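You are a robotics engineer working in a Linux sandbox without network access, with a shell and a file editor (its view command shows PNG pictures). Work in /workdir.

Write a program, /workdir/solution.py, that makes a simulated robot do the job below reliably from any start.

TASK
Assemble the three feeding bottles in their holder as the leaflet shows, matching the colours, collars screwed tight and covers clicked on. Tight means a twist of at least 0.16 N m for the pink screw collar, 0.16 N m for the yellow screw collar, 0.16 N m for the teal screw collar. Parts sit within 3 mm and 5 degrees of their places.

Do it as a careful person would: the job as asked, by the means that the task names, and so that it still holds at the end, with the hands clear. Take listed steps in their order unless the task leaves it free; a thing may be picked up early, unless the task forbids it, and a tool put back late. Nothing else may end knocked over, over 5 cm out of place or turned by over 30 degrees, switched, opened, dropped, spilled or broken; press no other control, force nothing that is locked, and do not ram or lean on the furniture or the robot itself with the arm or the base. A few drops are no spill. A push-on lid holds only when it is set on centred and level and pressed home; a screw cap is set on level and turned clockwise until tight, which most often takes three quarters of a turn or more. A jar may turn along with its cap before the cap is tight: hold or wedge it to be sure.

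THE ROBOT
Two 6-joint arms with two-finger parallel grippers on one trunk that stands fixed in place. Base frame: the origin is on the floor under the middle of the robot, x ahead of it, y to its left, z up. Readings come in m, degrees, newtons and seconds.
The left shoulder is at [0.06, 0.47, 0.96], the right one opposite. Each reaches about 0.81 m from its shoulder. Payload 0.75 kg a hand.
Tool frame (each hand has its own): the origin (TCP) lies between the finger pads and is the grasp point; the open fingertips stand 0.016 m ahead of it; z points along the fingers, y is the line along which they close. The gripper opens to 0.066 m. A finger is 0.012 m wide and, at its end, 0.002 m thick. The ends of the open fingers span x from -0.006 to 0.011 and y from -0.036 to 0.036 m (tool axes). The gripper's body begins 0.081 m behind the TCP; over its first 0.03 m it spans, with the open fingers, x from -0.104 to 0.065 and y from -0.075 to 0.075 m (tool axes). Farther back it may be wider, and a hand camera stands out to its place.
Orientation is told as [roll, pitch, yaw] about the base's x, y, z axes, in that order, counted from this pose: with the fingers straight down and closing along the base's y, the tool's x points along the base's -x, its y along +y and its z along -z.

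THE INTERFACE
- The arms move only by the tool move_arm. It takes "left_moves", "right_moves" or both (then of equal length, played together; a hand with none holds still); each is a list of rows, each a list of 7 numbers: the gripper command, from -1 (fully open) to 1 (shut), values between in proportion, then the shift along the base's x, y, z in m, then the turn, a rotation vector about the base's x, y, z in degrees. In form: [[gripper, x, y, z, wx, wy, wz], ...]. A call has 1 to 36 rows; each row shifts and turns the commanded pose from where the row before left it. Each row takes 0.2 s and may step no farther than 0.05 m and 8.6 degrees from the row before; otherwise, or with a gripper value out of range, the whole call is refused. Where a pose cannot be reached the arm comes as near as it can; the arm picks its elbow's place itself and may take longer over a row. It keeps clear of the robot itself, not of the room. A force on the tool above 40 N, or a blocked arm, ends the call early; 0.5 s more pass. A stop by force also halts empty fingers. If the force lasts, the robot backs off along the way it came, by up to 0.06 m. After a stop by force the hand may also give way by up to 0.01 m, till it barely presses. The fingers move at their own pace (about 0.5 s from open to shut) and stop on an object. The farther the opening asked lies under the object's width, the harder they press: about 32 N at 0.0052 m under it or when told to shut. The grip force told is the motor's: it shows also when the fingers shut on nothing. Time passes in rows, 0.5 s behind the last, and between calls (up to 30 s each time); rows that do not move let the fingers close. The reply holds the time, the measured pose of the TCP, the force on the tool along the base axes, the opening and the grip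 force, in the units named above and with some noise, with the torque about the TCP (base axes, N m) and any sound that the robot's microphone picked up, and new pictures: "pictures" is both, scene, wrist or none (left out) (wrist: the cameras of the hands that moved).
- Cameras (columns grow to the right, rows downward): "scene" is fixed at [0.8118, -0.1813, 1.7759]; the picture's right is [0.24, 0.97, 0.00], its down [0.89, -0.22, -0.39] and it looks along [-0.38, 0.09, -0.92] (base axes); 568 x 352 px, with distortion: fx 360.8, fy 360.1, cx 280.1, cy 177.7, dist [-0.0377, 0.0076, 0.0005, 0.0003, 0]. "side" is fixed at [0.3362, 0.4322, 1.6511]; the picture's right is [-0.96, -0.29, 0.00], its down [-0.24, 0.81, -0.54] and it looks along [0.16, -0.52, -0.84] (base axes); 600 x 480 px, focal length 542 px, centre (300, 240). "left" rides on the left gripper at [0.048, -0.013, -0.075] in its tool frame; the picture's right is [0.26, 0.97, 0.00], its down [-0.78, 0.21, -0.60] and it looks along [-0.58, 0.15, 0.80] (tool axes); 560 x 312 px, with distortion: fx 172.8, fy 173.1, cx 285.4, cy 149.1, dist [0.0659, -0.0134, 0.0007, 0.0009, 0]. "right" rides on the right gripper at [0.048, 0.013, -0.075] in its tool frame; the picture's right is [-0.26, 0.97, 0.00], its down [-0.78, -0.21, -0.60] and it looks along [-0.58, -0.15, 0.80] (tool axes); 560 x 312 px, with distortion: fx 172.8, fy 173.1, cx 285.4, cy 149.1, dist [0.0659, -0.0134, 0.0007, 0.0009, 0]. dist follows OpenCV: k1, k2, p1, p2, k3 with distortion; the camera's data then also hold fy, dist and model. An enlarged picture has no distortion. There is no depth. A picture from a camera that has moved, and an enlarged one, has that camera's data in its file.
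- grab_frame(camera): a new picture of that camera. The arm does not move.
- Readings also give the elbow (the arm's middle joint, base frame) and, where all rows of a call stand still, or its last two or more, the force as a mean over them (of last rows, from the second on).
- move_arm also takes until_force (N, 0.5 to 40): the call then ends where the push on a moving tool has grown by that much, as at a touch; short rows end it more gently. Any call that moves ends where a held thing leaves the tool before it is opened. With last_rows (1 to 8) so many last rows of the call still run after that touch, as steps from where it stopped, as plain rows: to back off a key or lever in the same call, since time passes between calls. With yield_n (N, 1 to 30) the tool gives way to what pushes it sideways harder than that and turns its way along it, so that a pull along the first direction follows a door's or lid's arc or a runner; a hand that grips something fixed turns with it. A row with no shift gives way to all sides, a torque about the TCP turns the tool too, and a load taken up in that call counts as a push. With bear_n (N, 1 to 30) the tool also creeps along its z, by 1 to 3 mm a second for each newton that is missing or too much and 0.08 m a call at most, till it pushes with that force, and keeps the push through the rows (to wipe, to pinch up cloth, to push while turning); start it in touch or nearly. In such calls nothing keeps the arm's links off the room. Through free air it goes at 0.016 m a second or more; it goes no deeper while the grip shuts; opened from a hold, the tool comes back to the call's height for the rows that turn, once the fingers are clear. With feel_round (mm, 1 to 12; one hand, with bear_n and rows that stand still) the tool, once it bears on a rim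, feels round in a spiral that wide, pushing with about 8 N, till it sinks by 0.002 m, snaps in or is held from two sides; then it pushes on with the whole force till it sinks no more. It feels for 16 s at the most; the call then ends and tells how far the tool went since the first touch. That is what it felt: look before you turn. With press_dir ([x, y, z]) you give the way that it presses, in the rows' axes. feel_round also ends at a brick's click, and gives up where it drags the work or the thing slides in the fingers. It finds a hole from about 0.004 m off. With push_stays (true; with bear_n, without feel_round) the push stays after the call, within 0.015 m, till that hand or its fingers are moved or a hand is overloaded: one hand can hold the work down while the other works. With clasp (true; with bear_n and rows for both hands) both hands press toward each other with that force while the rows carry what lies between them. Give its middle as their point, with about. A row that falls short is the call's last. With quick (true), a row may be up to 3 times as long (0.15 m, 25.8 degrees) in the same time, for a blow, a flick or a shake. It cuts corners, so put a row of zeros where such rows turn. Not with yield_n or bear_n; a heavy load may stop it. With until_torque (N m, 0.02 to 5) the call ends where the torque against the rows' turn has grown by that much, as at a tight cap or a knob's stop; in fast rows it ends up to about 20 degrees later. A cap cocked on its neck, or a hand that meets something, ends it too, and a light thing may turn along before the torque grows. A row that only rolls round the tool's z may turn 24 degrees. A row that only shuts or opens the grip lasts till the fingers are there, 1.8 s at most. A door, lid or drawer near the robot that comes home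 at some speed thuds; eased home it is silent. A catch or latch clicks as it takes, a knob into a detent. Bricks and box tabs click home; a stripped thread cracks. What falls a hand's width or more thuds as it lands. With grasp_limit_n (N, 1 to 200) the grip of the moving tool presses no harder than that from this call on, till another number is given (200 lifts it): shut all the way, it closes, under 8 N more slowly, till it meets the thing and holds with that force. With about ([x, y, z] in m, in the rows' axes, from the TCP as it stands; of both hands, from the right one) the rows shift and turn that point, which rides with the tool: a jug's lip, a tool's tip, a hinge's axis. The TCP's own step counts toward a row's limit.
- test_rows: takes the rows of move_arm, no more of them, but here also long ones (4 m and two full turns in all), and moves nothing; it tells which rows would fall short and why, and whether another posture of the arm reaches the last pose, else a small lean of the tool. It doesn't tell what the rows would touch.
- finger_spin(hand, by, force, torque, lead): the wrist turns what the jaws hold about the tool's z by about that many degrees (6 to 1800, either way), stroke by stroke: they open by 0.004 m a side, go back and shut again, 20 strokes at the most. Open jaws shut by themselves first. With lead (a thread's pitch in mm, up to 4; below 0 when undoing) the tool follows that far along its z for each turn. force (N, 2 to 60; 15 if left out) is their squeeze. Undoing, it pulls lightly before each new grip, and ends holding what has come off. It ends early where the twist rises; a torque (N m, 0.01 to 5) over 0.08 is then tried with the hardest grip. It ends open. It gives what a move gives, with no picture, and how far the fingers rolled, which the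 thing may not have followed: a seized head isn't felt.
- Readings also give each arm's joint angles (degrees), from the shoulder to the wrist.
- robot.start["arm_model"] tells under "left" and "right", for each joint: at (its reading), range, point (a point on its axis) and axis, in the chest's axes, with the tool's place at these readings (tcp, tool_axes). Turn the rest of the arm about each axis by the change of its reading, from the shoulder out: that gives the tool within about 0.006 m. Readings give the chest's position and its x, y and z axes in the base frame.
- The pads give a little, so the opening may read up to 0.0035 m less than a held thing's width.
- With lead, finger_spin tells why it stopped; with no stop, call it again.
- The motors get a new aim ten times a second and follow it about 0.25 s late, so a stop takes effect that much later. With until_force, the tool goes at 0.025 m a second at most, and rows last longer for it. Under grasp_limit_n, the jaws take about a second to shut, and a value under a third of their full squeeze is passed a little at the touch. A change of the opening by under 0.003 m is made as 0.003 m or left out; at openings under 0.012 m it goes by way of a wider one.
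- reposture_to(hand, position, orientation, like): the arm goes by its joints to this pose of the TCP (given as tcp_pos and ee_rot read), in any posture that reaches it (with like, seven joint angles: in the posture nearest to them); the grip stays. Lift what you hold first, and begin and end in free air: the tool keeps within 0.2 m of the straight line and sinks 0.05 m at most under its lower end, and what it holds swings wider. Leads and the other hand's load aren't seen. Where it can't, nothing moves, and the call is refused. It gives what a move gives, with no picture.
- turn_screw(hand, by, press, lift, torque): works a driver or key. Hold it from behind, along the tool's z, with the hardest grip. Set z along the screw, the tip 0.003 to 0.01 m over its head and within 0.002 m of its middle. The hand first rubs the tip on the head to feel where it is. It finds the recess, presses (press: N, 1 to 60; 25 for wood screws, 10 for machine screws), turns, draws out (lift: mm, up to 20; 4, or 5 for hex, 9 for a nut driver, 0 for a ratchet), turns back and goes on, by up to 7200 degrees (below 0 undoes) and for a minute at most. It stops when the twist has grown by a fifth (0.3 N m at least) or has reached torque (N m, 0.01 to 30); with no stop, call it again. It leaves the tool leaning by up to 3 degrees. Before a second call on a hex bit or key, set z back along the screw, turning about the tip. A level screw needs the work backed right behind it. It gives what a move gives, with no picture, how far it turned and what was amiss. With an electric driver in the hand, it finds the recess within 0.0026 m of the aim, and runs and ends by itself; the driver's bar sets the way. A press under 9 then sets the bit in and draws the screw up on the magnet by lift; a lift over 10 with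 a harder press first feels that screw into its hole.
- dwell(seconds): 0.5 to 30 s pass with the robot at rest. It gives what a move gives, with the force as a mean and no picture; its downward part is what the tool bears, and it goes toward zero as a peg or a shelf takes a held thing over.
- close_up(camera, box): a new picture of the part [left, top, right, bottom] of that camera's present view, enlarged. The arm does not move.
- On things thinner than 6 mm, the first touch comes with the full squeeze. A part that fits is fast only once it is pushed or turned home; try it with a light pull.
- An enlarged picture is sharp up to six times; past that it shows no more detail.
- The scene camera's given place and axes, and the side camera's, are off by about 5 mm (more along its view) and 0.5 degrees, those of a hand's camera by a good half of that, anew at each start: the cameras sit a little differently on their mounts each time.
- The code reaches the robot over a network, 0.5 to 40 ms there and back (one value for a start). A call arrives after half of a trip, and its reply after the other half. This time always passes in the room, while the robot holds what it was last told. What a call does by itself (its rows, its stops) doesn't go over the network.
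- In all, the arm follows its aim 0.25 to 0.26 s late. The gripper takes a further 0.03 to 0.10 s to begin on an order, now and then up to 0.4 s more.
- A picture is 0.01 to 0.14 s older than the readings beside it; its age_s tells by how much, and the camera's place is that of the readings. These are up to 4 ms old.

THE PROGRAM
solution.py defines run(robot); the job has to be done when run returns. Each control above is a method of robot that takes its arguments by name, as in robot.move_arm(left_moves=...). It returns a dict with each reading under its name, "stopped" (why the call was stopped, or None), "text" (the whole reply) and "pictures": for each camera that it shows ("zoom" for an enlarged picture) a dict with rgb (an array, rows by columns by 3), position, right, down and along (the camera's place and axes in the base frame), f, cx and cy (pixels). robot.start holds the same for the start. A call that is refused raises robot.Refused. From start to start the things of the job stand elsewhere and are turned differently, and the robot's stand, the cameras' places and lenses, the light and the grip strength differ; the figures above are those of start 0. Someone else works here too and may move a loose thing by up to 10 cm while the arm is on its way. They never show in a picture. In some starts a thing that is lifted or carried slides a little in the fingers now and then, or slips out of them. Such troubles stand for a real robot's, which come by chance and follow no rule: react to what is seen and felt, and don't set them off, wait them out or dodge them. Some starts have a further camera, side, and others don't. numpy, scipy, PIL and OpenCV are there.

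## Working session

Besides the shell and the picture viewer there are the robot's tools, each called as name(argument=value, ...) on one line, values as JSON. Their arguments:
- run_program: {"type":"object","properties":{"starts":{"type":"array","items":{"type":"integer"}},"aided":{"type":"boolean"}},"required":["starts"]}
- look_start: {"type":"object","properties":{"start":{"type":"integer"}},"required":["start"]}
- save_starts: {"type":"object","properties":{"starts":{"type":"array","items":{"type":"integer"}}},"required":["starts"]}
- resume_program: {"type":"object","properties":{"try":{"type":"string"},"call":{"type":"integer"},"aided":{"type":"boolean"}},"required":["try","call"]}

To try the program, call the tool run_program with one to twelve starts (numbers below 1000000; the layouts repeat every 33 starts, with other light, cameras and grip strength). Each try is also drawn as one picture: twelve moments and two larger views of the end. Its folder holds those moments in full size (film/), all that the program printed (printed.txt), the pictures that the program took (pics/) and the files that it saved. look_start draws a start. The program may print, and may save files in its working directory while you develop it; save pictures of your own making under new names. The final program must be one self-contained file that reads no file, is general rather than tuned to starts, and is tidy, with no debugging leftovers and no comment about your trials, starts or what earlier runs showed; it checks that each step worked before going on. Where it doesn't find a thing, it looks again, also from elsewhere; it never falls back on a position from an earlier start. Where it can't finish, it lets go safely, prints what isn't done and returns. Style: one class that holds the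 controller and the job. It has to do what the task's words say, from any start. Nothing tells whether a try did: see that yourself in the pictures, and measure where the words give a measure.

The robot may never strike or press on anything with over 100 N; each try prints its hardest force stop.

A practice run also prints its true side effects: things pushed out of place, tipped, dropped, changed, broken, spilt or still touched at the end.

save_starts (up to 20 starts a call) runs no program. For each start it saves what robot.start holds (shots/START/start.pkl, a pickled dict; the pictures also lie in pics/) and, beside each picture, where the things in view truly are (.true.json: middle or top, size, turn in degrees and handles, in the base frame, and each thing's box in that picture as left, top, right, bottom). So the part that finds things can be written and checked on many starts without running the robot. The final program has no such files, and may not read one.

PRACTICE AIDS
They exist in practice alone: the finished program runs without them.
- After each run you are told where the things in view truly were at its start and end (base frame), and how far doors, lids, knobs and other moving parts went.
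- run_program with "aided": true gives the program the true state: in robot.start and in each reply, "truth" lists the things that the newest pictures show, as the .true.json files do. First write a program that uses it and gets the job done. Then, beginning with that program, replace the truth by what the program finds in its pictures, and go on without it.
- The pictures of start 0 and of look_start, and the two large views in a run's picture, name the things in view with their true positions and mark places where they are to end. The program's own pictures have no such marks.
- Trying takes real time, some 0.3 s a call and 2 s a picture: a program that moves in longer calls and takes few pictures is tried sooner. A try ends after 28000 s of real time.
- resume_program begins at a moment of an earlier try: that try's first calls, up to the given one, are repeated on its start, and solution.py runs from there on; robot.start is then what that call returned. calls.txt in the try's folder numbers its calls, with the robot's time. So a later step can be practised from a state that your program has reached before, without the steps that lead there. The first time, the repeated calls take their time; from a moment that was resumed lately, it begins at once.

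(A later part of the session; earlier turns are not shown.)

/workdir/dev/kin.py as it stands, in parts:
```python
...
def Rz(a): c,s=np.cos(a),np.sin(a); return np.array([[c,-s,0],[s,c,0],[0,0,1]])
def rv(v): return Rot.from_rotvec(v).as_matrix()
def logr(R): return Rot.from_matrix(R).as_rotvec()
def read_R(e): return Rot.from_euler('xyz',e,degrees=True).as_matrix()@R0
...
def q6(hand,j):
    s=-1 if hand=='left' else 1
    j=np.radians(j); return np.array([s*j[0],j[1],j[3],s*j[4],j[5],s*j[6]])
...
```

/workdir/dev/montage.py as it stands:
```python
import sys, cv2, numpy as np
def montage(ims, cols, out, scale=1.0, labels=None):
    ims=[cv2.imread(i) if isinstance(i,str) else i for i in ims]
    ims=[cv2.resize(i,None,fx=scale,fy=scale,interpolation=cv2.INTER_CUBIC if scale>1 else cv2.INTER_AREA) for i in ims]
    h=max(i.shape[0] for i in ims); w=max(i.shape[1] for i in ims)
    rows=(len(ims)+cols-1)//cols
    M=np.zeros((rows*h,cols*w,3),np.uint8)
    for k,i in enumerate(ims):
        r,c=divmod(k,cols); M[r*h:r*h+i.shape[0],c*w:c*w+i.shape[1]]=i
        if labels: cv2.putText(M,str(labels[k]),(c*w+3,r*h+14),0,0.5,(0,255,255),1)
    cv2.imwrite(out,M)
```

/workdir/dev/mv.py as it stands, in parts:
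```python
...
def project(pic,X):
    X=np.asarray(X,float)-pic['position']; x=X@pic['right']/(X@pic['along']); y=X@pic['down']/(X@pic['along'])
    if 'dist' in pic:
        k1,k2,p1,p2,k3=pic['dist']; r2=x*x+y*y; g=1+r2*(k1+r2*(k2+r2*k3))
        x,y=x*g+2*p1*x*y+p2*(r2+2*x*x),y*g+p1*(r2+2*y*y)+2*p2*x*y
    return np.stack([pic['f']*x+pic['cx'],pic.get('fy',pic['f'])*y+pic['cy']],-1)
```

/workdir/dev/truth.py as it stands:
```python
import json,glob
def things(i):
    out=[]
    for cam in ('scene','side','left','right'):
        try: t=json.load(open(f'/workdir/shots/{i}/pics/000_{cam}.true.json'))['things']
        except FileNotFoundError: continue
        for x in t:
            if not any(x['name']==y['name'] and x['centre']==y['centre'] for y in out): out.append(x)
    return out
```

View /workdir/dev/v/m1.png

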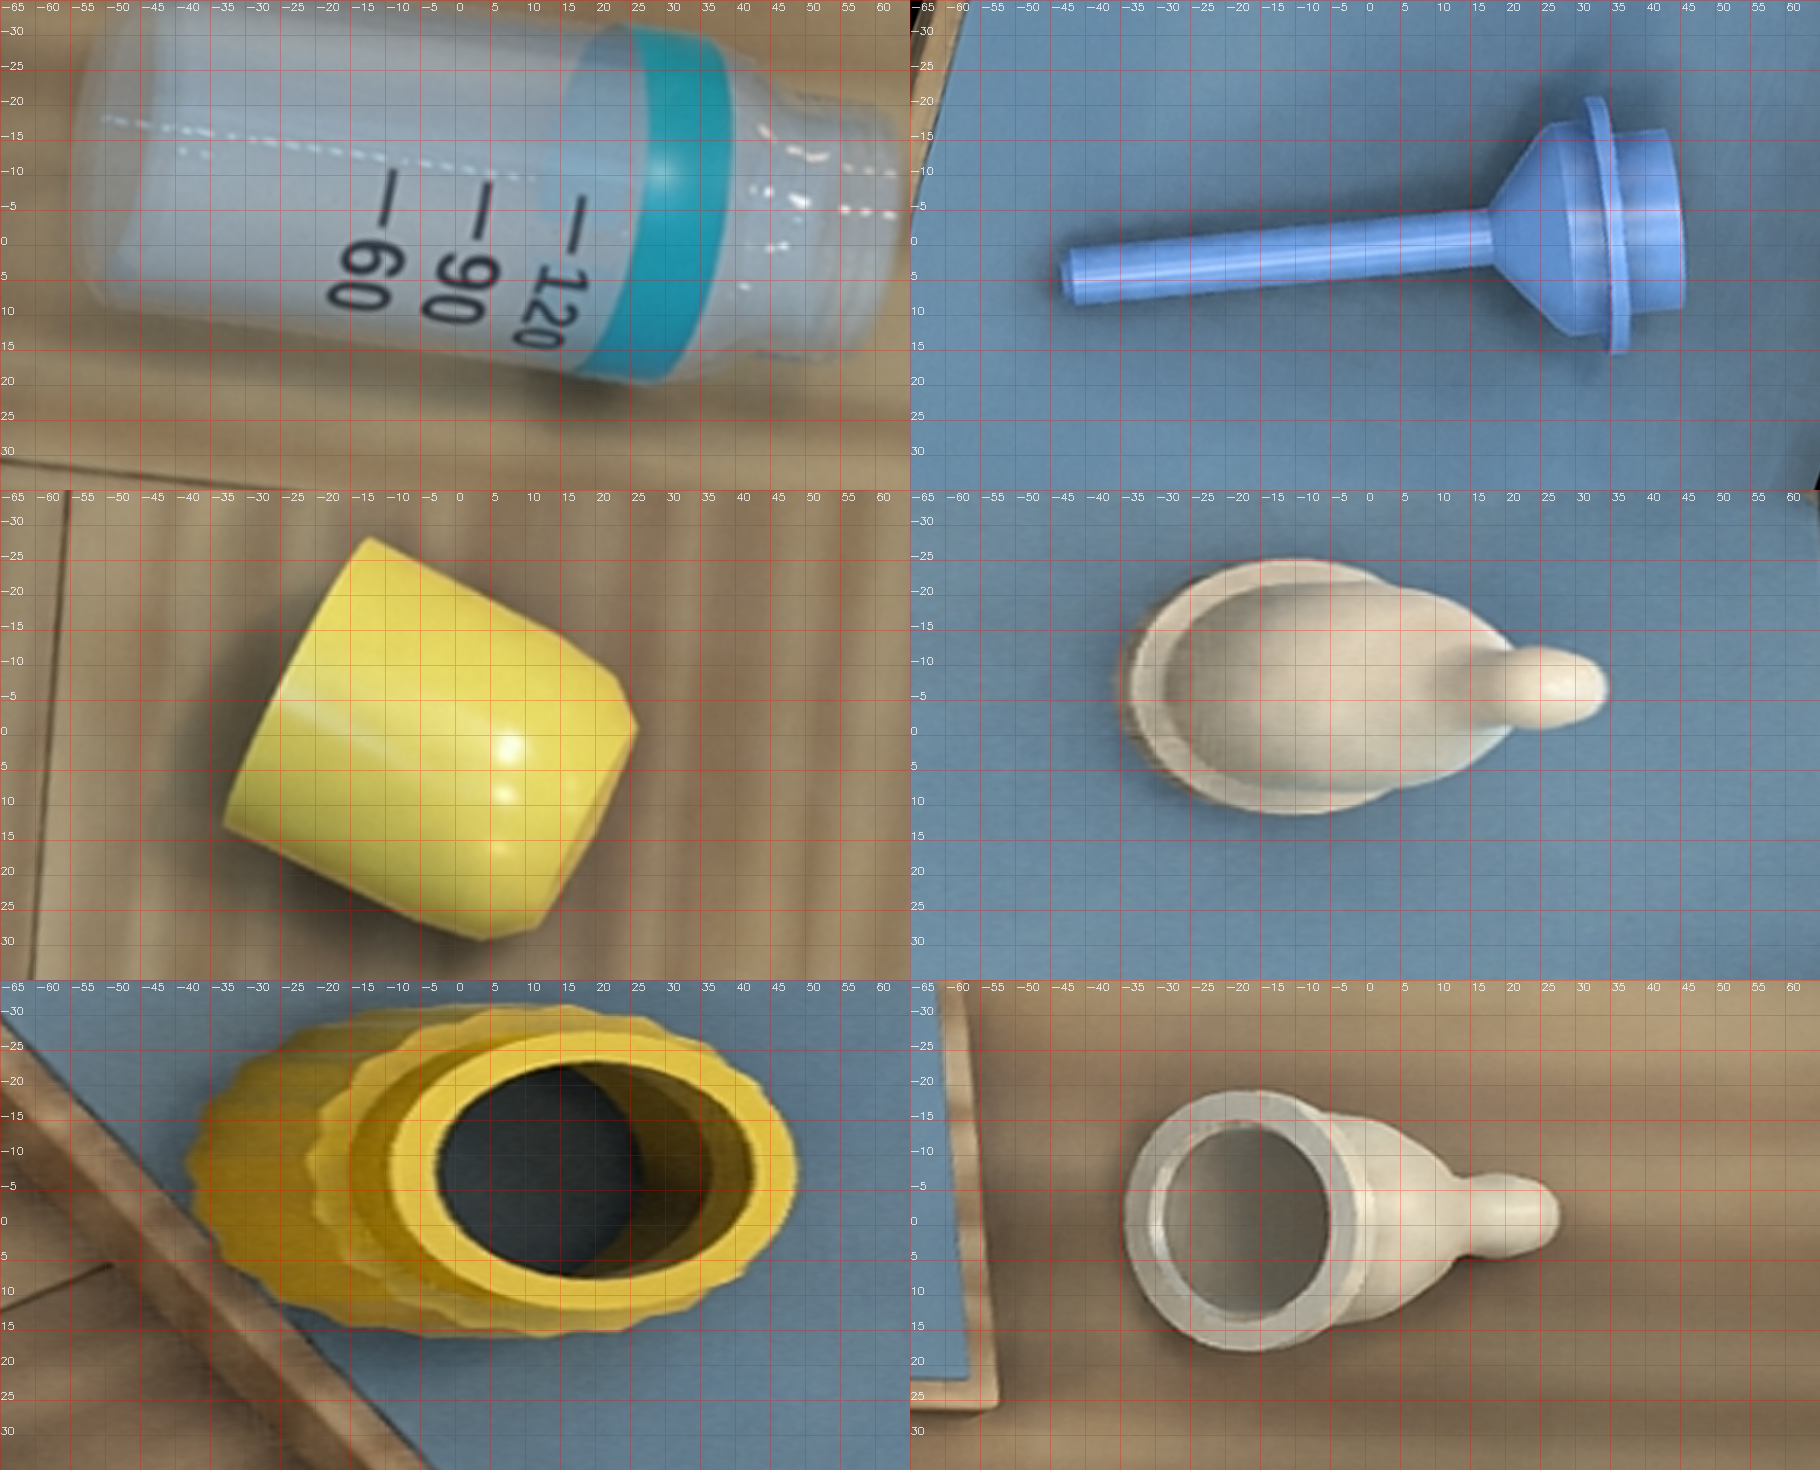

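```bash
cd /workdir/dev
cat > vis.py <<'E'
import numpy as np, cv2
from types import SimpleNamespace as Rec
from kin import rv, logr, Rx, Ry, Rz
cv2.setNumThreads(1)
MM=1e-3
UP=np.array([0.,0.,1.])
def unit(v):
    v=np.asarray(v,float); return v/np.maximum(np.linalg.norm(v,axis=-1,keepdims=True),1e-12)
def frame(p,R=None):
    T=np.eye(4); T[:3,3]=p
    if R is not None: T[:3,:3]=R
    return T
def apply(T,X): return X@T[:3,:3].T+T[:3,3]
def inverse(T): return frame(-T[:3,:3].T@T[:3,3],T[:3,:3].T)
def axis_frame(p,a):
    a=unit(a); x=unit(np.cross([0,1,0] if abs(a[1])<.9 else [1,0,0],a))
    return frame(p,np.c_[x,np.cross(a,x),a])

PAINTS=['mat','wood','white','dark','pink','yellow','teal','blue','cream']
PAINT={n:i for i,n in enumerate(PAINTS)}
ANY,OTHER=-1,-2
MAT_RGB=np.array([95.,130.,160.])
exec(open('/workdir/dev/colours.py').read())

def colour_features(rgb):
    l=np.log(rgb+8.0)
    return np.stack([l[...,0]-l[...,1],l[...,2]-l[...,1],l[...,1]-np.log(138.)],-1)
def colour_table():
    g=np.linspace(0,np.sqrt(400.),64)**2
    f=colour_features(np.stack(np.meshgrid(g,g,g,indexing='ij'),-1))
    like=np.zeros(f.shape[:3]+(len(PAINTS),))
    for name,weight,mean,(a,b,c,d,e,h) in COLOURS:
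        z=(f-mean)@np.array([[a,0,0],[b,c,0],[d,e,h]]).T
        like[...,PAINT[name]]+=weight*a*c*h*(1+(z*z).sum(-1)/12)**-7.5
    return (like/(like.sum(-1,keepdims=True)+0.02)).astype(np.float32).reshape(-1,len(PAINTS))
TABLE=colour_table()
def colour_index(rgb):
    i=np.minimum(np.sqrt(np.maximum(rgb,0)*(63*63/400.))+.5,63).astype(np.int32)
    return (i[...,0]*64+i[...,1])*64+i[...,2]

def make_view(pic,gain=1.0):
    T=frame(pic['position'],np.c_[pic['right'],pic['down'],pic['along']])
    u,_,vt=np.linalg.svd(T[:3,:3]); T[:3,:3]=u@vt
    rgb=cv2.GaussianBlur(pic['rgb'].astype(np.float32),(0,0),0.7)*np.float32(gain)
    return Rec(T=T,rgb=rgb,f=np.array([pic['f'],pic.get('fy',pic['f'])]),c=np.array([pic['cx'],pic['cy']])-.5,dist=pic.get('dist'),size=np.array(rgb.shape[1::-1]))
def project(view,X):
    P=(X-view.T[:3,3])@view.T[:3,:3]
    xy=P[...,:2]/np.maximum(P[...,2:],1e-4)
    if view.dist is not None:
        k1,k2,p1,p2,_=view.dist; x,y=xy[...,0],xy[...,1]; r2=np.minimum(x*x+y*y,4.0)
        xy=xy*(1+r2*(k1+r2*k2))[...,None]+np.stack([2*p1*x*y+p2*(r2+2*x*x),p1*(r2+2*y*y)+2*p2*x*y],-1)*(r2<4)[...,None]
    return xy*view.f+view.c
def in_view(view,uv,border=2): return ((uv>=border)&(uv<view.size-1-border)).all(-1)
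def sample(image,uv):
    uv=np.asarray(uv,np.float32)
    return cv2.remap(image,uv[...,0],uv[...,1],cv2.INTER_LINEAR,borderMode=cv2.BORDER_REPLICATE)

def lathe(profile):
    """profile: closed (r, h, paint of next segment) in mm, anticlockwise in (r,h)."""
    P=np.array([p[:2] for p in profile],float)*MM
    paint=np.array([PAINT.get(p[2],ANY) for p in profile])
    Q=np.roll(P,-1,0); d=unit(Q-P); n=np.c_[d[:,1],-d[:,0]]
    s=Rec(P=P,Q=Q,d=d,n=n,paint=paint,radius=P[:,0].max(),height=P[:,1].max())
    s.opaque=np.zeros((int(s.height/.00025)+3,int(s.radius/.00025)+3),np.uint8)
    px=np.round((P/.00025+[0,1])*16).astype(np.int32)
    if (paint>=0).all(): cv2.fillPoly(s.opaque,[px],1,shift=4)
    for a,b,k in zip(px,np.roll(px,-1,0),paint):
        if k>=0 and not (paint>=0).all(): pass
    s.opaque[[0,-1]]=0; s.opaque[:,-1]=0
    return s
def blocked(shape,X,C):
    """True where the sight line from X to C (both in the shape's frame) passes through the shape."""
    d=unit(C-X); mid=np.array([0,0,shape.height/2]); rad=np.hypot(shape.radius,shape.height/2)
    t=((mid-X)*d).sum(1); miss=((X+d*t[:,None]-mid)**2).sum(1)
    half=np.sqrt(np.maximum(rad*rad-miss,0)); near=(miss<rad*rad)&(t+half>0)
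    out=np.zeros(len(X),bool)
    if near.any():
        t0=np.maximum(t-half,.0005)[near]; t1=(t+half)[near]
        S=X[near,None]+d[near,None]*(t0[:,None]+(t1-t0)[:,None]*np.linspace(0,1,48)**1.3)[...,None]
        i=np.clip(S[...,2]/.00025+1.5,0,shape.opaque.shape[0]-1).astype(int)
        j=np.minimum(np.hypot(S[...,0],S[...,1])/.00025+.5,shape.opaque.shape[1]-1).astype(int)
        out[near]=shape.opaque[i,j].any(1)
    return out
def lathe_edges(s,C,step=0.002):
    """rows: point, tangent, outward, inner paint, outer paint, id"""
    rows=[]; rho=np.hypot(C[0],C[1]); th0=np.arctan2(C[1],C[0])
    def add(r,h,th,tan,out,inner,outer,k):
        c,sn=np.cos(th),np.sin(th); o=np.ones_like(th)
        T=np.c_[-sn,c,0*o] if tan is None else np.c_[tan[0]*c,tan[0]*sn,tan[1]*o]
        rows.append(np.c_[r*c,r*sn,h*o,T,out[0]*c,out[0]*sn,out[1]*o,inner*o,outer*o,k*o])
    for k,((r,h),(r1,h1),d,n,pt) in enumerate(zip(s.P,s.Q,s.d,s.n,s.paint)):
        if r>1e-4:
            d0,n0,p0=s.d[k-1],s.n[k-1],s.paint[k-1]
            m=int(2*np.pi*r/step)+6; th=th0+np.arange(m)*2*np.pi/m
            vr=rho*np.cos(th-th0)-r; vh=C[2]-h; L=np.hypot(rho,vh)
            f0=(n0[0]*vr+n0[1]*vh)/L; f1=(n[0]*vr+n[1]*vh)/L
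            convex=d0[0]*d[1]-d0[1]*d[0]>0
            if convex:
                sil=f0*f1<0
                add(r,h,th[sil],None,unit(n0+n),np.where(f0[sil]>0,p0,pt),np.where(np.where(f0[sil]>0,p0,pt)<0,ANY,OTHER),k)
            both=(f0>.12)&(f1>.12)
            if p0!=pt: add(r,h,th[both],None,*((unit(d0+d),p0,pt if pt>=0 else OTHER) if p0>=0 and (pt<0 or p0>pt) else (-unit(d0+d),pt,p0 if p0>=0 else OTHER)),k)
            elif d0@d<.75 and convex: add(r,h,th[both],None,unit(n0+n),pt,ANY,k)
        if n[0]>.05:
            c=(n[0]*r+n[1]*(h-C[2]))/(n[0]*max(rho,1e-6))
            if abs(c)<1:
                m=int(np.hypot(r1-r,h1-h)/step+.5)
                if m:
                    u=np.tile((np.arange(m)+.5)/m,2)
                    add(r+(r1-r)*u,h+(h1-h)*u,th0+np.repeat([1,-1],m)*np.arccos(c),d,n,pt,OTHER if pt>=0 else ANY,100+k)
    E=np.vstack(rows)
    return E[~blocked(s,E[:,:3]+E[:,6:9]*.0005,C)]
def line_edges(a,b,out,inner,outer,step,k=0):
    a,b=np.array(a,float),np.array(b,float); m=int(np.linalg.norm(b-a)/step)+1
    X=a+(b-a)*((np.arange(m)+.5)/m)[:,None]
    return np.c_[X,np.tile(np.r_[unit(b-a),out,inner,outer,k],(m,1))]

def match_edges(view,E,T,reach):
    """Look along each model edge's normal for the picture edge. reach in pixels."""
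    X=apply(T,E[:,:3]); uv=project(view,X); ok=in_view(view,uv)&((X-view.T[:3,3])@view.T[:3,2]>.01)
    E,X,uv=E[ok],X[ok],uv[ok]
    if len(E)==0: return None
    G=np.stack([project(view,X+e*1e-4)-uv for e in np.eye(3)],-1)/1e-4
    t=unit(np.einsum('nij,nj->ni',G,E[:,3:6]@T[:3,:3].T)); n=np.c_[t[:,1],-t[:,0]]
    g=np.einsum('ni,nij->nj',n,G); sg=np.where((g*(E[:,6:9]@T[:3,:3].T)).sum(1)<0,-1,1)[:,None]; n*=sg; g*=sg
    step=max(0.7,reach/14); k=int(np.ceil(reach/step))+4; s=np.arange(-k,k+1)*step
    P=uv[:,None]+n[:,None]*s[None,:,None]
    c=(sample(view.rgb,P+t[:,None]*1.0)+sample(view.rgb,P-t[:,None]*1.0))/2
    grad=np.linalg.norm(c[:,2:]-c[:,:-2],axis=-1)
    prob=TABLE[colour_index(c)]; inner=E[:,9].astype(int); outer=E[:,10].astype(int); i=np.arange(len(E))
    pi=prob[i,:,np.maximum(inner,0)]; po=prob[i,:,np.maximum(outer,0)]
    pi=np.where(inner[:,None]<0,1,pi)
    po=np.where(outer[:,None]>=0,.3+.7*po,np.where(outer[:,None]==OTHER,1-.6*pi,.7))
    gate=np.maximum(pi[:,:-8],pi[:,2:-6])*np.maximum(po[:,8:],po[:,6:-2])
    g0,g1,g2=grad[:,2:-4],grad[:,3:-3],grad[:,4:-2]; s=s[4:-4]
    score=g1/(g1+14)*gate*((g1>=g0)&(g1>g2)&(g1>3))
    j=np.argmax(score*np.exp(-.7*(s/reach)**2),1)
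    a,b,d=g0[i,j],g1[i,j],g2[i,j]
    off=s[j]+step*np.clip(.5*(a-d)/np.minimum(a-2*b+d,-1e-6),-.5,.5)
    w=score[i,j]; w=np.where(w>.1,w,0)
    return Rec(X=X,uv=uv,n=n,g=g,off=off,w=w,E=E)

def align(looks,T,pivot,sigma,reaches,sharp=0.6):
    """looks: (view, edges(C)). Move model pose T so that edges fit. sigma: prior (6) in m, rad; reaches in px."""
    T0=T; info=np.diag(np.asarray(sigma,float)**-2.) if np.ndim(sigma)==1 else sigma
    for reach in reaches:
        p=apply(T,pivot); Ti=inverse(T); J=[];r=[];w=[];ms=[]
        for view,edges in looks:
            m=match_edges(view,edges(apply(Ti,view.T[:3,3])),T,reach); ms.append(m)
            if m is None: continue
            J.append(np.c_[m.g,np.cross(m.X-p,m.g)]); r.append(m.off); w.append(m.w)
        if not J: return Rec(T=T0,support=0,count=0,H=info,ms=ms)
        J,r,w=np.vstack(J),np.concatenate(r),np.concatenate(w)
        x0=np.r_[p-apply(T0,pivot),logr(T[:3,:3]@T0[:3,:3].T)]; x=np.zeros(6)
        for scale in np.maximum(reach*np.array([.6,.35,.2,.15]),sharp):
            e=r-J@x; W=w/(1+(e/scale)**2)**2/scale**2/8
            H=J.T@(J*W[:,None])+info; x=np.linalg.solve(H,J.T@(W*r)-info@x0)
        R=rv(x[3:]); T=frame(p+x[:3]-R@p,R)@T
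    good=(w>0)&(np.abs(r-J@x)<1.2)
    return Rec(T=T,support=good.mean(),count=int(good.sum()),H=H,ms=ms,rms=np.sqrt(np.mean((r-J@x)[good]**2)) if good.any() else 9)
def draw(view,m,scale=1):
    im=cv2.resize(np.clip(view.rgb[:,:,::-1],0,255).astype(np.uint8),None,fx=scale,fy=scale,interpolation=cv2.INTER_CUBIC)
    for mm in (m if isinstance(m,list) else [m]):
      if mm is not None:
        for uv,off,w in zip(mm.uv,mm.off,mm.w):
            cv2.circle(im,tuple(np.round(((uv+.5)*scale-.5)*16).astype(int).tolist()),12,(0,255,0) if w>0 and abs(off)<1.2 else (0,0,255),-1,cv2.LINE_AA,4)
    return im
E
cat > colours.py <<'E'
def _c(name,w,rgb,s):
    l=np.log(np.array(rgb,float)+8); return (name,w,(l[0]-l[1],l[2]-l[1],l[1]-np.log(138.)),(1/s[0],0,1/s[1],0,0,1/s[2]))
COLOURS=[_c('mat',3,(95,130,160),(.07,.05,.25)),_c('wood',3,(165,135,92),(.07,.1,.3)),_c('white',1,(195,200,205),(.05,.05,.25)),_c('dark',2,(35,36,40),(.1,.1,.5)),
_c('pink',.5,(210,115,160),(.2,.12,.3)),_c('yellow',.5,(210,180,50),(.1,.4,.3)),_c('teal',.5,(40,150,165),(.35,.08,.3)),_c('blue',.5,(80,125,210),(.12,.12,.3)),_c('cream',.3,(205,192,168),(.05,.06,.2))]
E
cat > models.py <<'E'
from vis import *
def prof(paint,pts): return [(r,h,paint) for r,h in pts]
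def bottle(c): return lathe([(0,0,'g'),(23,0,'g'),(25,2,'g'),(25,72,c),(25.2,72.01,c),(25.2,83,'g'),(25,83.01,'g'),(23,90,'g'),(18.3,95,'g'),(18.3,106,'g'),(15.5,106,'g'),(15.5,96,'g'),(0,96,'g')][:4]+[(25,83,'g'),(23,90,'g'),(18.3,95,'g'),(18.3,106,'g'),(15.5,106,'g'),(15.5,96,'g'),(0,96,'g')])
def collar(c): return lathe(prof(c,[(19,0),(23.5,0),(23.5,17),(20,17),(20,23),(15.5,23),(15.5,17),(19,17)]))
def cover(c): return lathe(prof(c,[(20.5,0),(23,0),(22.3,31),(20.3,41),(14,47),(0,47),(0,44),(20.5,30)]))
TUBE=lathe(prof('blue',[(0,0),(3,0),(4,1),(4,61),(15.2,71.5),(15.2,76.5),(18.3,76.5),(18.3,79),(12.9,79),(12.9,87),(10.5,87),(10.5,76),(0,66)]))
TEAT=lathe(prof('cream',[(13.5,0),(18.3,0),(18.3,2.5),(15,2.5),(15,11),(13.8,17),(10.5,23),(6.5,27.5),(5.2,31),(5.9,36),(5.2,39.7),(3,42.3),(0,43),(0,28),(13.5,14)]))
def ring(c): return lathe([(25.3,0,'white'),(30.2,0,'white'),(30.2,16,c),(30.7,16,c),(30.7,26,c),(28,26,'white'),(25.3,23.5,'white')])
COLS=('pink','yellow','teal')
RINGS=[ring(c) for c in COLS]
SHAPES={'tube':TUBE,'teat':TEAT}
for c in COLS: SHAPES[c+' bottle']=bottle(c); SHAPES[c+' collar']=collar(c); SHAPES[c+' cover']=cover(c)
def rect_edges(cx,cy,z,hx,hy,inner,outer,step,k):
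    P=np.array([[cx-hx,cy-hy,z],[cx+hx,cy-hy,z],[cx+hx,cy+hy,z],[cx-hx,cy+hy,z]])
    return np.vstack([line_edges(P[i],P[(i+1)%4],o,inner,outer,step,k+i) for i,o in enumerate([[0,-1,0],[1,0,0],[0,1,0],[-1,0,0]])])
# board frame: origin at the middle of the mat's top
def fixture_edges(C):
    E=[rect_edges(0,0,0,.158,.348,PAINT['mat'],PAINT['wood'],.006,1000),rect_edges(.025,0,.005,.042,.122,PAINT['white'],PAINT['mat'],.006,1010),rect_edges(.1,.22,.042,.016,.086,PAINT['wood'],ANY,.006,1020)]
    for k,s in enumerate(RINGS):
        o=np.array([.025,.08*(1-k),.006]); e=lathe_edges(s,C-o,.004); e[:,:3]+=o
        E.append(e[e[:,9]!=PAINT['white']])
    return np.vstack(E)
def find_board(view):
    xs=np.arange(.1,.95,.005); ys=np.arange(-.7,.7,.005)
    X=np.stack(np.broadcast_arrays(xs[:,None],ys[None,:],.752),-1); uv=project(view,X); c=sample(view.rgb,uv)
    blue=np.clip((c[...,2]-c[...,0])/(c.sum(-1)+90)*10,-1,1)*in_view(view,uv)
    best=(-1e9,)
    g=np.stack(np.meshgrid(np.arange(-40,41),np.arange(-78,79),indexing='ij'),-1)*.005
    for yaw in np.radians(np.arange(-10,11,2.5)):
        d=(np.abs(g@Rz(yaw)[:2,:2])-[.158,.348]).max(-1)
        K=np.where(d<0,np.where(d>-.03,1,.2),np.where(d<.025,-1,0)).astype(np.float32)
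        s=cv2.filter2D(blue.astype(np.float32),-1,K,borderType=cv2.BORDER_CONSTANT); i,j=np.unravel_index(s.argmax(),s.shape)
        if s[i,j]>best[0]: best=(s[i,j],frame(X[i,j],Rz(yaw)))
    return best[1]
def mat_colour(view,B):
    g=np.stack(np.broadcast_arrays(np.linspace(-.14,.14,30)[:,None],np.linspace(-.33,.33,60)[None],0.),-1)
    uv=project(view,apply(B,g)); c=sample(view.rgb,uv)[in_view(view,uv)&((apply(B,g)-view.T[:3,3])@view.T[:3,2]>0)]
    b=(c[:,2]-c[:,0])/(c.sum(-1)+90)
    return np.median(c[b>.5*np.percentile(b,90)],0)
def locate_camera(views,B,sigma,reaches,extra=None):
    pivot=apply(inverse(B),views[0].T[:3,3])
    r=align([(v,fixture_edges) for v in views],B,pivot,sigma,reaches)
    D=B@inverse(r.T)
    for v in views: v.T=D@v.T
    r.D=D
    return r
E
cat > t1.py <<'E'
from models import *
from truth import things
from montage import montage
import pickle,time
np.set_printoptions(precision=3,suppress=True,linewidth=160)
def trueB(T):
    b=[t for t in T if t['name'].startswith('bottle')][0]
    return frame([b['centre'][0]-(0 if 'board' in b['name'] else .025),b['centre'][1],.752])
if __name__=='__main__':
  ims=[]
  for i in range(33):
    s=pickle.load(open(f'../shots/{i}/start.pkl','rb')); Bt=trueB(things(i)); o=f'{i}'
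    for cam in ('scene','side'):
        v=make_view(s['pictures'][cam]); t0=time.time(); B=find_board(v); m=mat_colour(v,B)
        v=make_view(s['pictures'][cam],MAT_RGB/m)
        r=locate_camera([v],Bt,[.008]*3+[.012]*3,[8,5,3,2,2])
        o+=f' | {((B-Bt)[:3,3]*1e3).round()} {m.round()} sup {r.support:.2f} {((v.T[:3,3]-s["pictures"][cam]["position"])*1e3).round()}'
        if i in (0,7,11): ims.append(draw(v,r.ms,1.5))
    print(o)
  montage(ims[::2]+ims[1:2],2,'v/m1.png')
E
python3 t1.py
```

```text
0 | [0. 0. 0.] [ 99. 131. 150.] sup 0.44 [-1.  0. -4.] | [-5.  0.  0.] [ 98. 135. 160.] sup 0.44 [-2.  3.  8.]
1 | [0. 0. 0.] [105. 135. 154.] sup 0.34 [ 1.  1. -3.] | [-5. -5.  0.] [116. 143. 160.] sup 0.44 [-3.  2. -6.]
2 | [-5. -5.  0.] [ 94. 120. 140.] sup 0.46 [ 1.  1. -3.] | [0. 0. 0.] [ 84. 110. 133.] sup 0.54 [-2.  1.  1.]
3 | [-5.  0.  0.] [ 92. 116. 130.] sup 0.38 [ 3.  0. -5.] | [ 0. -5.  0.] [101. 126. 143.] sup 0.45 [6. 1. 3.]
4 | [0. 0. 0.] [108. 141. 164.] sup 0.44 [  4.  -0. -10.] | [5. 0. 0.] [115. 144. 165.] sup 0.50 [ 2.  1. -3.]
5 | [-5.  5.  0.] [101. 133. 156.] sup 0.46 [-0. -0. -5.] | [-5. 10.  0.] [103. 132. 152.] sup 0.44 [ 3.  2. -3.]
6 | [ 5. 10.  0.] [107. 137. 157.] sup 0.34 [ 0. -0. -3.] | [5. 5. 0.] [108. 141. 160.] sup 0.53 [-5. -2.  3.]
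7 | [10.  5.  0.] [ 98. 126. 142.] sup 0.47 [-3. -0. -1.] | [-5. -5.  0.] [107. 132. 147.] sup 0.60 [-1. -1.  6.]
8 | [10.  5.  0.] [102. 132. 156.] sup 0.44 [-3.  0. -3.] | [ 0. -5.  0.] [ 98. 129. 150.] sup 0.31 [-5. -4.  7.]
9 | [-15.  15.   0.] [ 96. 122. 145.] sup 0.42 [ 4. -2. -3.] | [-5. 10.  0.] [112. 140. 165.] sup 0.46 [ 0. -1. -3.]
10 | [-5.  0.  0.] [121. 156. 191.] sup 0.32 [ 1.  1. -0.] | [-5.  0.  0.] [123. 164. 196.] sup 0.44 [ 4. -1. -1.]
11 | [ 0. 10.  0.] [ 70.  91. 103.] sup 0.45 [-1. -2. -6.] | [5. 0. 0.] [112. 138. 151.] sup 0.28 [ 2.  0. -0.]
12 | [-5.  5.  0.] [106. 127. 143.] sup 0.43 [ 0. -2. -4.] | [0. 5. 0.] [100. 129. 152.] sup 0.40 [-4. -4.  4.]
13 | [10. -5.  0.] [108. 137. 149.] sup 0.35 [-3.  2.  1.] | [5. 5. 0.] [101. 135. 150.] sup 0.54 [ 0. -1. -5.]
14 | [ 5. 10.  0.] [121. 155. 169.] sup 0.36 [ 0. -1. -3.] | [5. 0. 0.] [102. 141. 172.] sup 0.47 [-1. -2.  3.]
15 | [-10.   5.   0.] [ 96. 127. 140.] sup 0.39 [ 5. -2. -6.] | [ 0. -5.  0.] [ 99. 136. 157.] sup 0.36 [ 1.  7. -4.]
16 | [-10.  -5.   0.] [ 92. 126. 155.] sup 0.47 [ 2.  1. -1.] | [-5.  0.  0.] [104. 133. 155.] sup 0.31 [ 3. -2. -2.]
17 | [ 5. -5.  0.] [100. 126. 144.] sup 0.31 [-1.  3. -2.] | [-5. -5.  0.] [ 92. 122. 143.] sup 0.52 [1. 3. 3.]
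18 | [-10. -10.   0.] [108. 135. 147.] sup 0.46 [ 3.  3. -7.] | [0. 0. 0.] [107. 134. 146.] sup 0.57 [-2. -1.  2.]
19 | [ 5. -5.  0.] [ 90. 117. 137.] sup 0.45 [-1.  1. -1.] | [-5.  0.  0.] [ 94. 119. 137.] sup 0.38 [ 0. -2. -1.]
20 | [ 0. 10.  0.] [106. 133. 148.] sup 0.44 [ 0. -3.  1.] | [-10.  -5.   0.] [105. 133. 152.] sup 0.60 [-0. -3. -1.]
21 | [-5.  0.  0.] [ 98. 127. 143.] sup 0.37 [ 2. -0. -3.] | [-5. -5.  0.] [ 98. 129. 147.] sup 0.48 [ 5. -3.  4.]
22 | [5. 0. 0.] [103. 136. 164.] sup 0.31 [ 0.  0. -1.] | [0. 5. 0.] [ 99. 131. 157.] sup 0.50 [1. 3. 4.]
23 | [-5.  0.  0.] [106. 137. 158.] sup 0.46 [ 0.  0. -2.] | [-5.  0.  0.] [101. 129. 147.] sup 0.36 [-1. -5.  5.]
24 | [ 0. 10.  0.] [116. 143. 159.] sup 0.35 [ 2. -0. -7.] | [ 0. -5.  0.] [116. 153. 174.] sup 0.51 [2. 4. 3.]
25 | [ 5. -5.  0.] [121. 149. 171.] sup 0.40 [-1.  1. -2.] | [-5. 15.  0.] [116. 146. 165.] sup 0.26 [ 3. -4. -1.]
26 | [15. -5.  0.] [ 96. 120. 132.] sup 0.41 [-3.  0.  1.] | [5. 0. 0.] [ 99. 128. 142.] sup 0.57 [-2.  3. -3.]
27 | [ 5. -5.  0.] [122. 153. 177.] sup 0.41 [-2.  2. -2.] | [5. 0. 0.] [117. 150. 176.] sup 0.34 [-1.  2. -1.]
28 | [0. 0. 0.] [112. 141. 160.] sup 0.43 [-1. -0. -3.] | [0. 0. 0.] [139. 166. 188.] sup 0.28 [0. 1. 0.]
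29 | [5. 5. 0.] [ 90. 112. 130.] sup 0.42 [-1. -2. -4.] | [0. 0. 0.] [109. 137. 153.] sup 0.60 [-2.  2.  4.]
30 | [-10.  15.   0.] [ 95. 121. 145.] sup 0.46 [ 3. -2.  7.] | [ 0. -5.  0.] [ 98. 122. 139.] sup 0.52 [0. 6. 5.]
31 | [-15. -10.   0.] [ 95. 120. 136.] sup 0.46 [ 4.  2. -3.] | [-10.  10.   0.] [ 91. 115. 132.] sup 0.31 [ 4. -3. -1.]
32 | [ 5. -5.  0.] [124. 152. 172.] sup 0.45 [-2.  2. -5.] | [ 0. -5.  0.] [127. 159. 182.] sup 0.50 [-0.  4.  3.]
```

```bash
cd /workdir/dev; cat > t2.py <<'E'
from t1 import *
from kin import *
out={}
for st in (5,4):
    log,shots,start=pickle.load(open(f'../runs/005_start{st}/log.pkl','rb')); B=trueB(start['truth']); ims=[]
    for hand in ('left','right'):
        S=[s for s in shots if s['cam']==hand and s['tag']=='cal']
        gain=MAT_RGB/np.median([mat_colour(make_view(s['pic']),B) for s in S],0)
        for s in S:
            best=None
            for d in [(0,0),(.05,0),(-.05,0),(0,.05),(0,-.05)]:
                v=make_view(s['pic'],gain); T0=v.T.copy(); v.T[:3,:3]=v.T[:3,:3]@rv([d[0],d[1],0])
                r=locate_camera([v],B,[.015]*3+[.06]*3,[20,14,10,6,4,3,2,2])
                if best is None or r.count>best[0].count: best=(r,v)
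            r,v=best
            q=q6(hand,s['r'][hand+'_joint angles']); Th=frame(s['r'][hand+'_tcp_pos'],read_R(s['r'][hand+'_ee_rot']))
            Tt=v.T@inverse(T0)@Th; D=inverse(Th)@Tt
            sd=np.sqrt(np.diag(np.linalg.inv(r.H)))
            print(st,hand[0],np.degrees(q).round().astype(int),r.count,'dp',((Tt-Th)[:3,3]*1e3).round(1),'dR',np.degrees(logr(Tt[:3,:3]@Th[:3,:3].T)).round(1),'tool',np.degrees(logr(D[:3,:3])).round(1),'sd',round(sd[:3].max()*1e3,1))
            ims.append(draw(v,r.ms)); out.setdefault((st,hand),[]).append((q,Th,Tt,r.count,s['r'],inverse(Th)@T0))
    if st==5: montage(ims[:3]+ims[15:18],2,'v/m1.png',1.5)
pickle.dump(out,open('cal1.pkl','wb'))
E
python3 t2.py
```

```text
5 l [-35  -4 127 -45  25  51] 402 dp [-5.4  6.6 -2.1] dR [-1.5  1.7  2.3] tool [ 0.2 -0.5 -3.1] sd 2.1
5 l [-52  11  96  -6  68  24] 382 dp [-5.6  7.4  2.9] dR [-0.1  0.5  3.6] tool [ 0.1 -0.1 -3.6] sd 2.6
5 l [-78  46  35  22  72 -45] 332 dp [-8.9  7.1 -4.1] dR [-1.6  1.1  2.9] tool [-0.1 -0.1 -3.5] sd 3.9
5 l [-69   6 107  10  44 -32] 389 dp [-6.5  4.9  0. ] dR [-0.5  1.2  3.5] tool [-0.3  0.3 -3.7] sd 2.6
5 l [-45  20  75  -1  84 -13] 207 dp [-4.6  1.4  5.2] dR [0.2 1.  3.5] tool [ 0.3  0.9 -3.5] sd 5.2
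5 l [-40  23  72   4  58  47] 248 dp [ 1.4 10.6  4.2] dR [-1.2  1.4  3.4] tool [ 0.5  0.3 -3.9] sd 2.5
5 l [-50  42  50  -5  80 -23] 265 dp [-6.8  5.3  1.6] dR [-0.2  0.8  3.2] tool [ 0.2  0.2 -3.3] sd 2.6
5 l [-48  38  51   0  97  71] 286 dp [-2.2  6.9  2.9] dR [ 0.1 -1.1  3.6] tool [-0.8  0.3 -3.7] sd 2.7
5 l [-52  -1 104  -1  78 -29] 258 dp [-11.5   2.4  -2.9] dR [-0.  -0.6  3.5] tool [-0.2 -0.6 -3.5] sd 5.1
5 l [-62  30  72   7  72 -77] 367 dp [-9.2  1.1  1.4] dR [-0.5  0.4  3.7] tool [-0.2  0.2 -3.8] sd 2.2
5 l [-42  37  64 -36  60  39] 346 dp [-4.3  6.7  0.2] dR [0.1 1.9 2. ] tool [ 0.3  0.  -2.7] sd 2.1
5 l [-52  17  94  -3  64  11] 379 dp [-6.   5.9  2.1] dR [-0.   0.3  3.6] tool [-0.  -0.  -3.6] sd 1.8
5 l [-58 -20 130   0  42  13] 353 dp [-5.6  7.9 -1. ] dR [-0.6  1.2  3.3] tool [-0.3  0.2 -3.5] sd 4.1
5 l [-62  14  99 -15  45 -18] 305 dp [-8.3  7.7 -0.5] dR [-0.1  1.4  2.9] tool [ 0.  -0.  -3.2] sd 3.8
5 r [ 68   6 105  -2  57  70] 416 dp [-8.3  1.2  6.1] dR [-0.1 -0.4 -0.7] tool [ 0.1 -0.5  0.6] sd 2.5
5 r [   9    7  100   31   56 -131] 381 dp [-1.5 -6.9  5.8] dR [ 0.3  0.4 -0.2] tool [-0.  -0.3  0.5] sd 3.2
5 r [ 62  -2 119  -7  49  -5] 366 dp [-6.9 -3.5  1.9] dR [ 0.6 -0.8 -0.4] tool [ 0.6 -0.8  0.3] sd 2.8
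5 r [ 35  -1 114  -1  66 -15] 369 dp [-7.6 -1.8  5.9] dR [-0.  -0.7 -0.5] tool [ 0.6 -0.4  0.5] sd 2.4
5 r [ 61 -13 129 -24  34 -27] 318 dp [-6.  -4.9  3.3] dR [ 0.8 -0.3 -0.8] tool [ 0.7 -0.2  0.9] sd 3.3
5 r [ 27  41  52   1 105 -54] 328 dp [ 0.7 -3.6  7.2] dR [-0.3  0.3 -0.3] tool [-0.3  0.3  0.4] sd 2.8
5 r [ 25   1 122  30  36   2] 330 dp [-9.   0.6  3.3] dR [-0.1 -0.5 -0.3] tool [ 0.2 -0.6  0. ] sd 2.0
5 r [ 47  -7 116   0  63  18] 343 dp [-8.  -2.   5.5] dR [ 0.2 -0.5 -0.6] tool [ 0.2 -0.6  0.6] sd 2.5
5 r [ 59   5 101   0  63   7] 328 dp [-8.9 -2.2  3.4] dR [ 0.2 -0.9 -0.6] tool [ 0.7 -0.7  0.4] sd 3.3
5 r [ 33 -36 150   9  29 -39] 380 dp [-7.9 -4.   1.5] dR [ 0.5 -0.3 -0.1] tool [ 0.2 -0.6  0.2] sd 2.8
5 r [ 58 -11 122  -5  50  40] 395 dp [-8.1 -1.   5.6] dR [ 0.1 -0.2 -0.6] tool [ 0.1 -0.3  0.6] sd 2.5
5 r [ 59   3 102  -4  71 102] 310 dp [-6.9  3.8  6.3] dR [-0.2 -0.2 -0.7] tool [ 0.  -0.4  0.7] sd 3.4
5 r [ 57  -8 120  -8  54 -25] 369 dp [-8.1  0.1  3.5] dR [ 0.1 -0.9 -1.2] tool [1.  0.1 1.1] sd 3.2
5 r [ 40 -17 138 -24  19   4] 321 dp [-8.5 -3.5  2.6] dR [ 0.2 -0.6 -0.5] tool [ 0.7 -0.4  0.3] sd 2.6
4 l [-29   9 110 -38  27  42] 379 dp [-1.3  3.8  0.7] dR [-1.9  1.3  1.9] tool [ 0.5 -0.6 -2.9] sd 2.4
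4 l [-42  24  76  -6  75  23] 381 dp [-4.9  1.3  2.4] dR [-1.   1.6  2. ] tool [ 1.7 -0.3 -2.2] sd 2.6
4 l [-41   5 103 -22  53  89] 380 dp [-4.2  5.2  2.2] dR [-1.   1.7  2.1] tool [ 0.1 -0.9 -2.7] sd 2.8
4 l [-41  11  96 -40  47  61] 383 dp [-2.5  3.9  3.2] dR [-1.1  1.9  1.4] tool [ 0.6 -0.9 -2.4] sd 3.7
4 l [-57  12  96   8  47 -30] 386 dp [-1.4  3.  -0.1] dR [-0.8  2.3  2.1] tool [ 0.8  1.3 -2.8] sd 2.6
4 l [-34  50  26   3  78  49] 236 dp [1.2 3.5 2.2] dR [-1.2  2.   1. ] tool [ 1.8 -0.4 -1.8] sd 2.7
4 l [-43  30  74  -3  72  11] 409 dp [-3.2  1.3  1.8] dR [-0.9  1.6  1.9] tool [ 1.6  0.2 -2.1] sd 1.8
4 l [-46  -8 119   0  41  13] 334 dp [-4.8  2.6 -2.9] dR [-0.9  1.5  2.2] tool [ 0.5  0.3 -2.8] sd 4.1
4 l [-52  22  85 -14  50 -20] 417 dp [-1.3  0.9  1.1] dR [-0.8  2.   1.8] tool [ 1.   0.7 -2.6] sd 2.2
4 l [-58  36  60  -9  68  -6] 247 dp [-3.1  1.6 -0.2] dR [-0.6  1.8  1.7] tool [ 1.3  0.4 -2.2] sd 3.4
4 l [-45  38  53  -2  87 -14] 303 dp [-4.1 -1.1  0.3] dR [-0.9  1.5  1.6] tool [ 1.6  0.7 -1.7] sd 2.7
4 l [-53  26  81 -19  41 -35] 374 dp [0.8 1.3 2.2] dR [-1.1  2.3  1.5] tool [ 0.8  0.9 -2.7] sd 2.6
4 l [-57  25  84 -10  38 -43] 390 dp [1.3 0.8 0.5] dR [-0.8  2.4  2. ] tool [ 0.4  0.9 -3.1] sd 3.1
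4 l [-48  34  69  18  52  20] 329 dp [-1.3  4.5 -1. ] dR [-1.2  2.1  2.3] tool [ 1.5  0.5 -2.9] sd 1.8
4 r [38  6 99 -3 67 20] 290 dp [-1.1  0.1 -2.2] dR [2.2 1.8 0.8] tool [-2.8  1.  -0.3] sd 2.9
4 r [50 16 86 -2 67  9] 266 dp [-0.5  2.2 -0.7] dR [1.3 2.  0.7] tool [-2.4  0.6 -0.3] sd 3.7
4 r [ 27 -17 138   1  21 -30] 274 dp [ 1.8 -1.  -1.3] dR [ 0.8 -0.  -0.9] tool [ 0.2 -0.3  1.1] sd 3.8
4 r [ 42  -1 112   0  50 -65] 315 dp [-4.4  3.9 -0.1] dR [ 1.5  1.  -0.3] tool [-0.4 -1.6  0.9] sd 3.0
4 r [ 46   1 108  -7  53  41] 294 dp [ 0.4 -0.8 -1.7] dR [1.3 1.9 0.5] tool [-1.6  1.7  0.2] sd 2.7
4 r [ 46   2 108 -10  54 -24] 360 dp [-3.7  4.1 -2.6] dR [ 1.1  1.4 -0.4] tool [-1.5 -0.5  0.8] sd 3.8
4 r [ 42  41  37  -2 115 -74] 225 dp [-5.9  3.4  1.1] dR [2.3 1.8 1.9] tool [-0.4 -2.4 -2.5] sd 3.5
4 r [ 42  31  65   3 100   7] 356 dp [-1.2  3.1  0.7] dR [2.8 2.8 1.2] tool [-3.4  0.8 -2.2] sd 2.6
4 r [ 17   7  98  10  65 -83] 305 dp [-1.1  3.6  4. ] dR [2.5 0.2 0.4] tool [ 0.  -2.6 -0. ] sd 4.1
4 r [  18   16   95   37   44 -102] 252 dp [ 2.9 -2.   7.8] dR [ 1.9 -0.4 -0.7] tool [ 1.2 -1.4  0.9] sd 3.6
4 r [  5  -7 123  24  51 -28] 242 dp [4.2 0.5 4.2] dR [ 2.2 -0.6 -0.1] tool [-1.8 -1.4  0.4] sd 4.5
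4 r [58 16 90 -4 64 68] 305 dp [-0.2 -0.8 -1.5] dR [1.1 2.6 0.5] tool [-0.7  2.8 -0. ] sd 3.9
4 r [ 44  29  62  -2  92 -11] 282 dp [-3.2  4.4 -0.9] dR [2.  2.  1.3] tool [-2.8 -0.5 -1.4] sd 3.4
4 r [45 10 95  0 72 -9] 289 dp [-2.6  3.6 -0.1] dR [1.7 2.  0.8] tool [-2.7 -0.2 -0.6] sd 3.0
```

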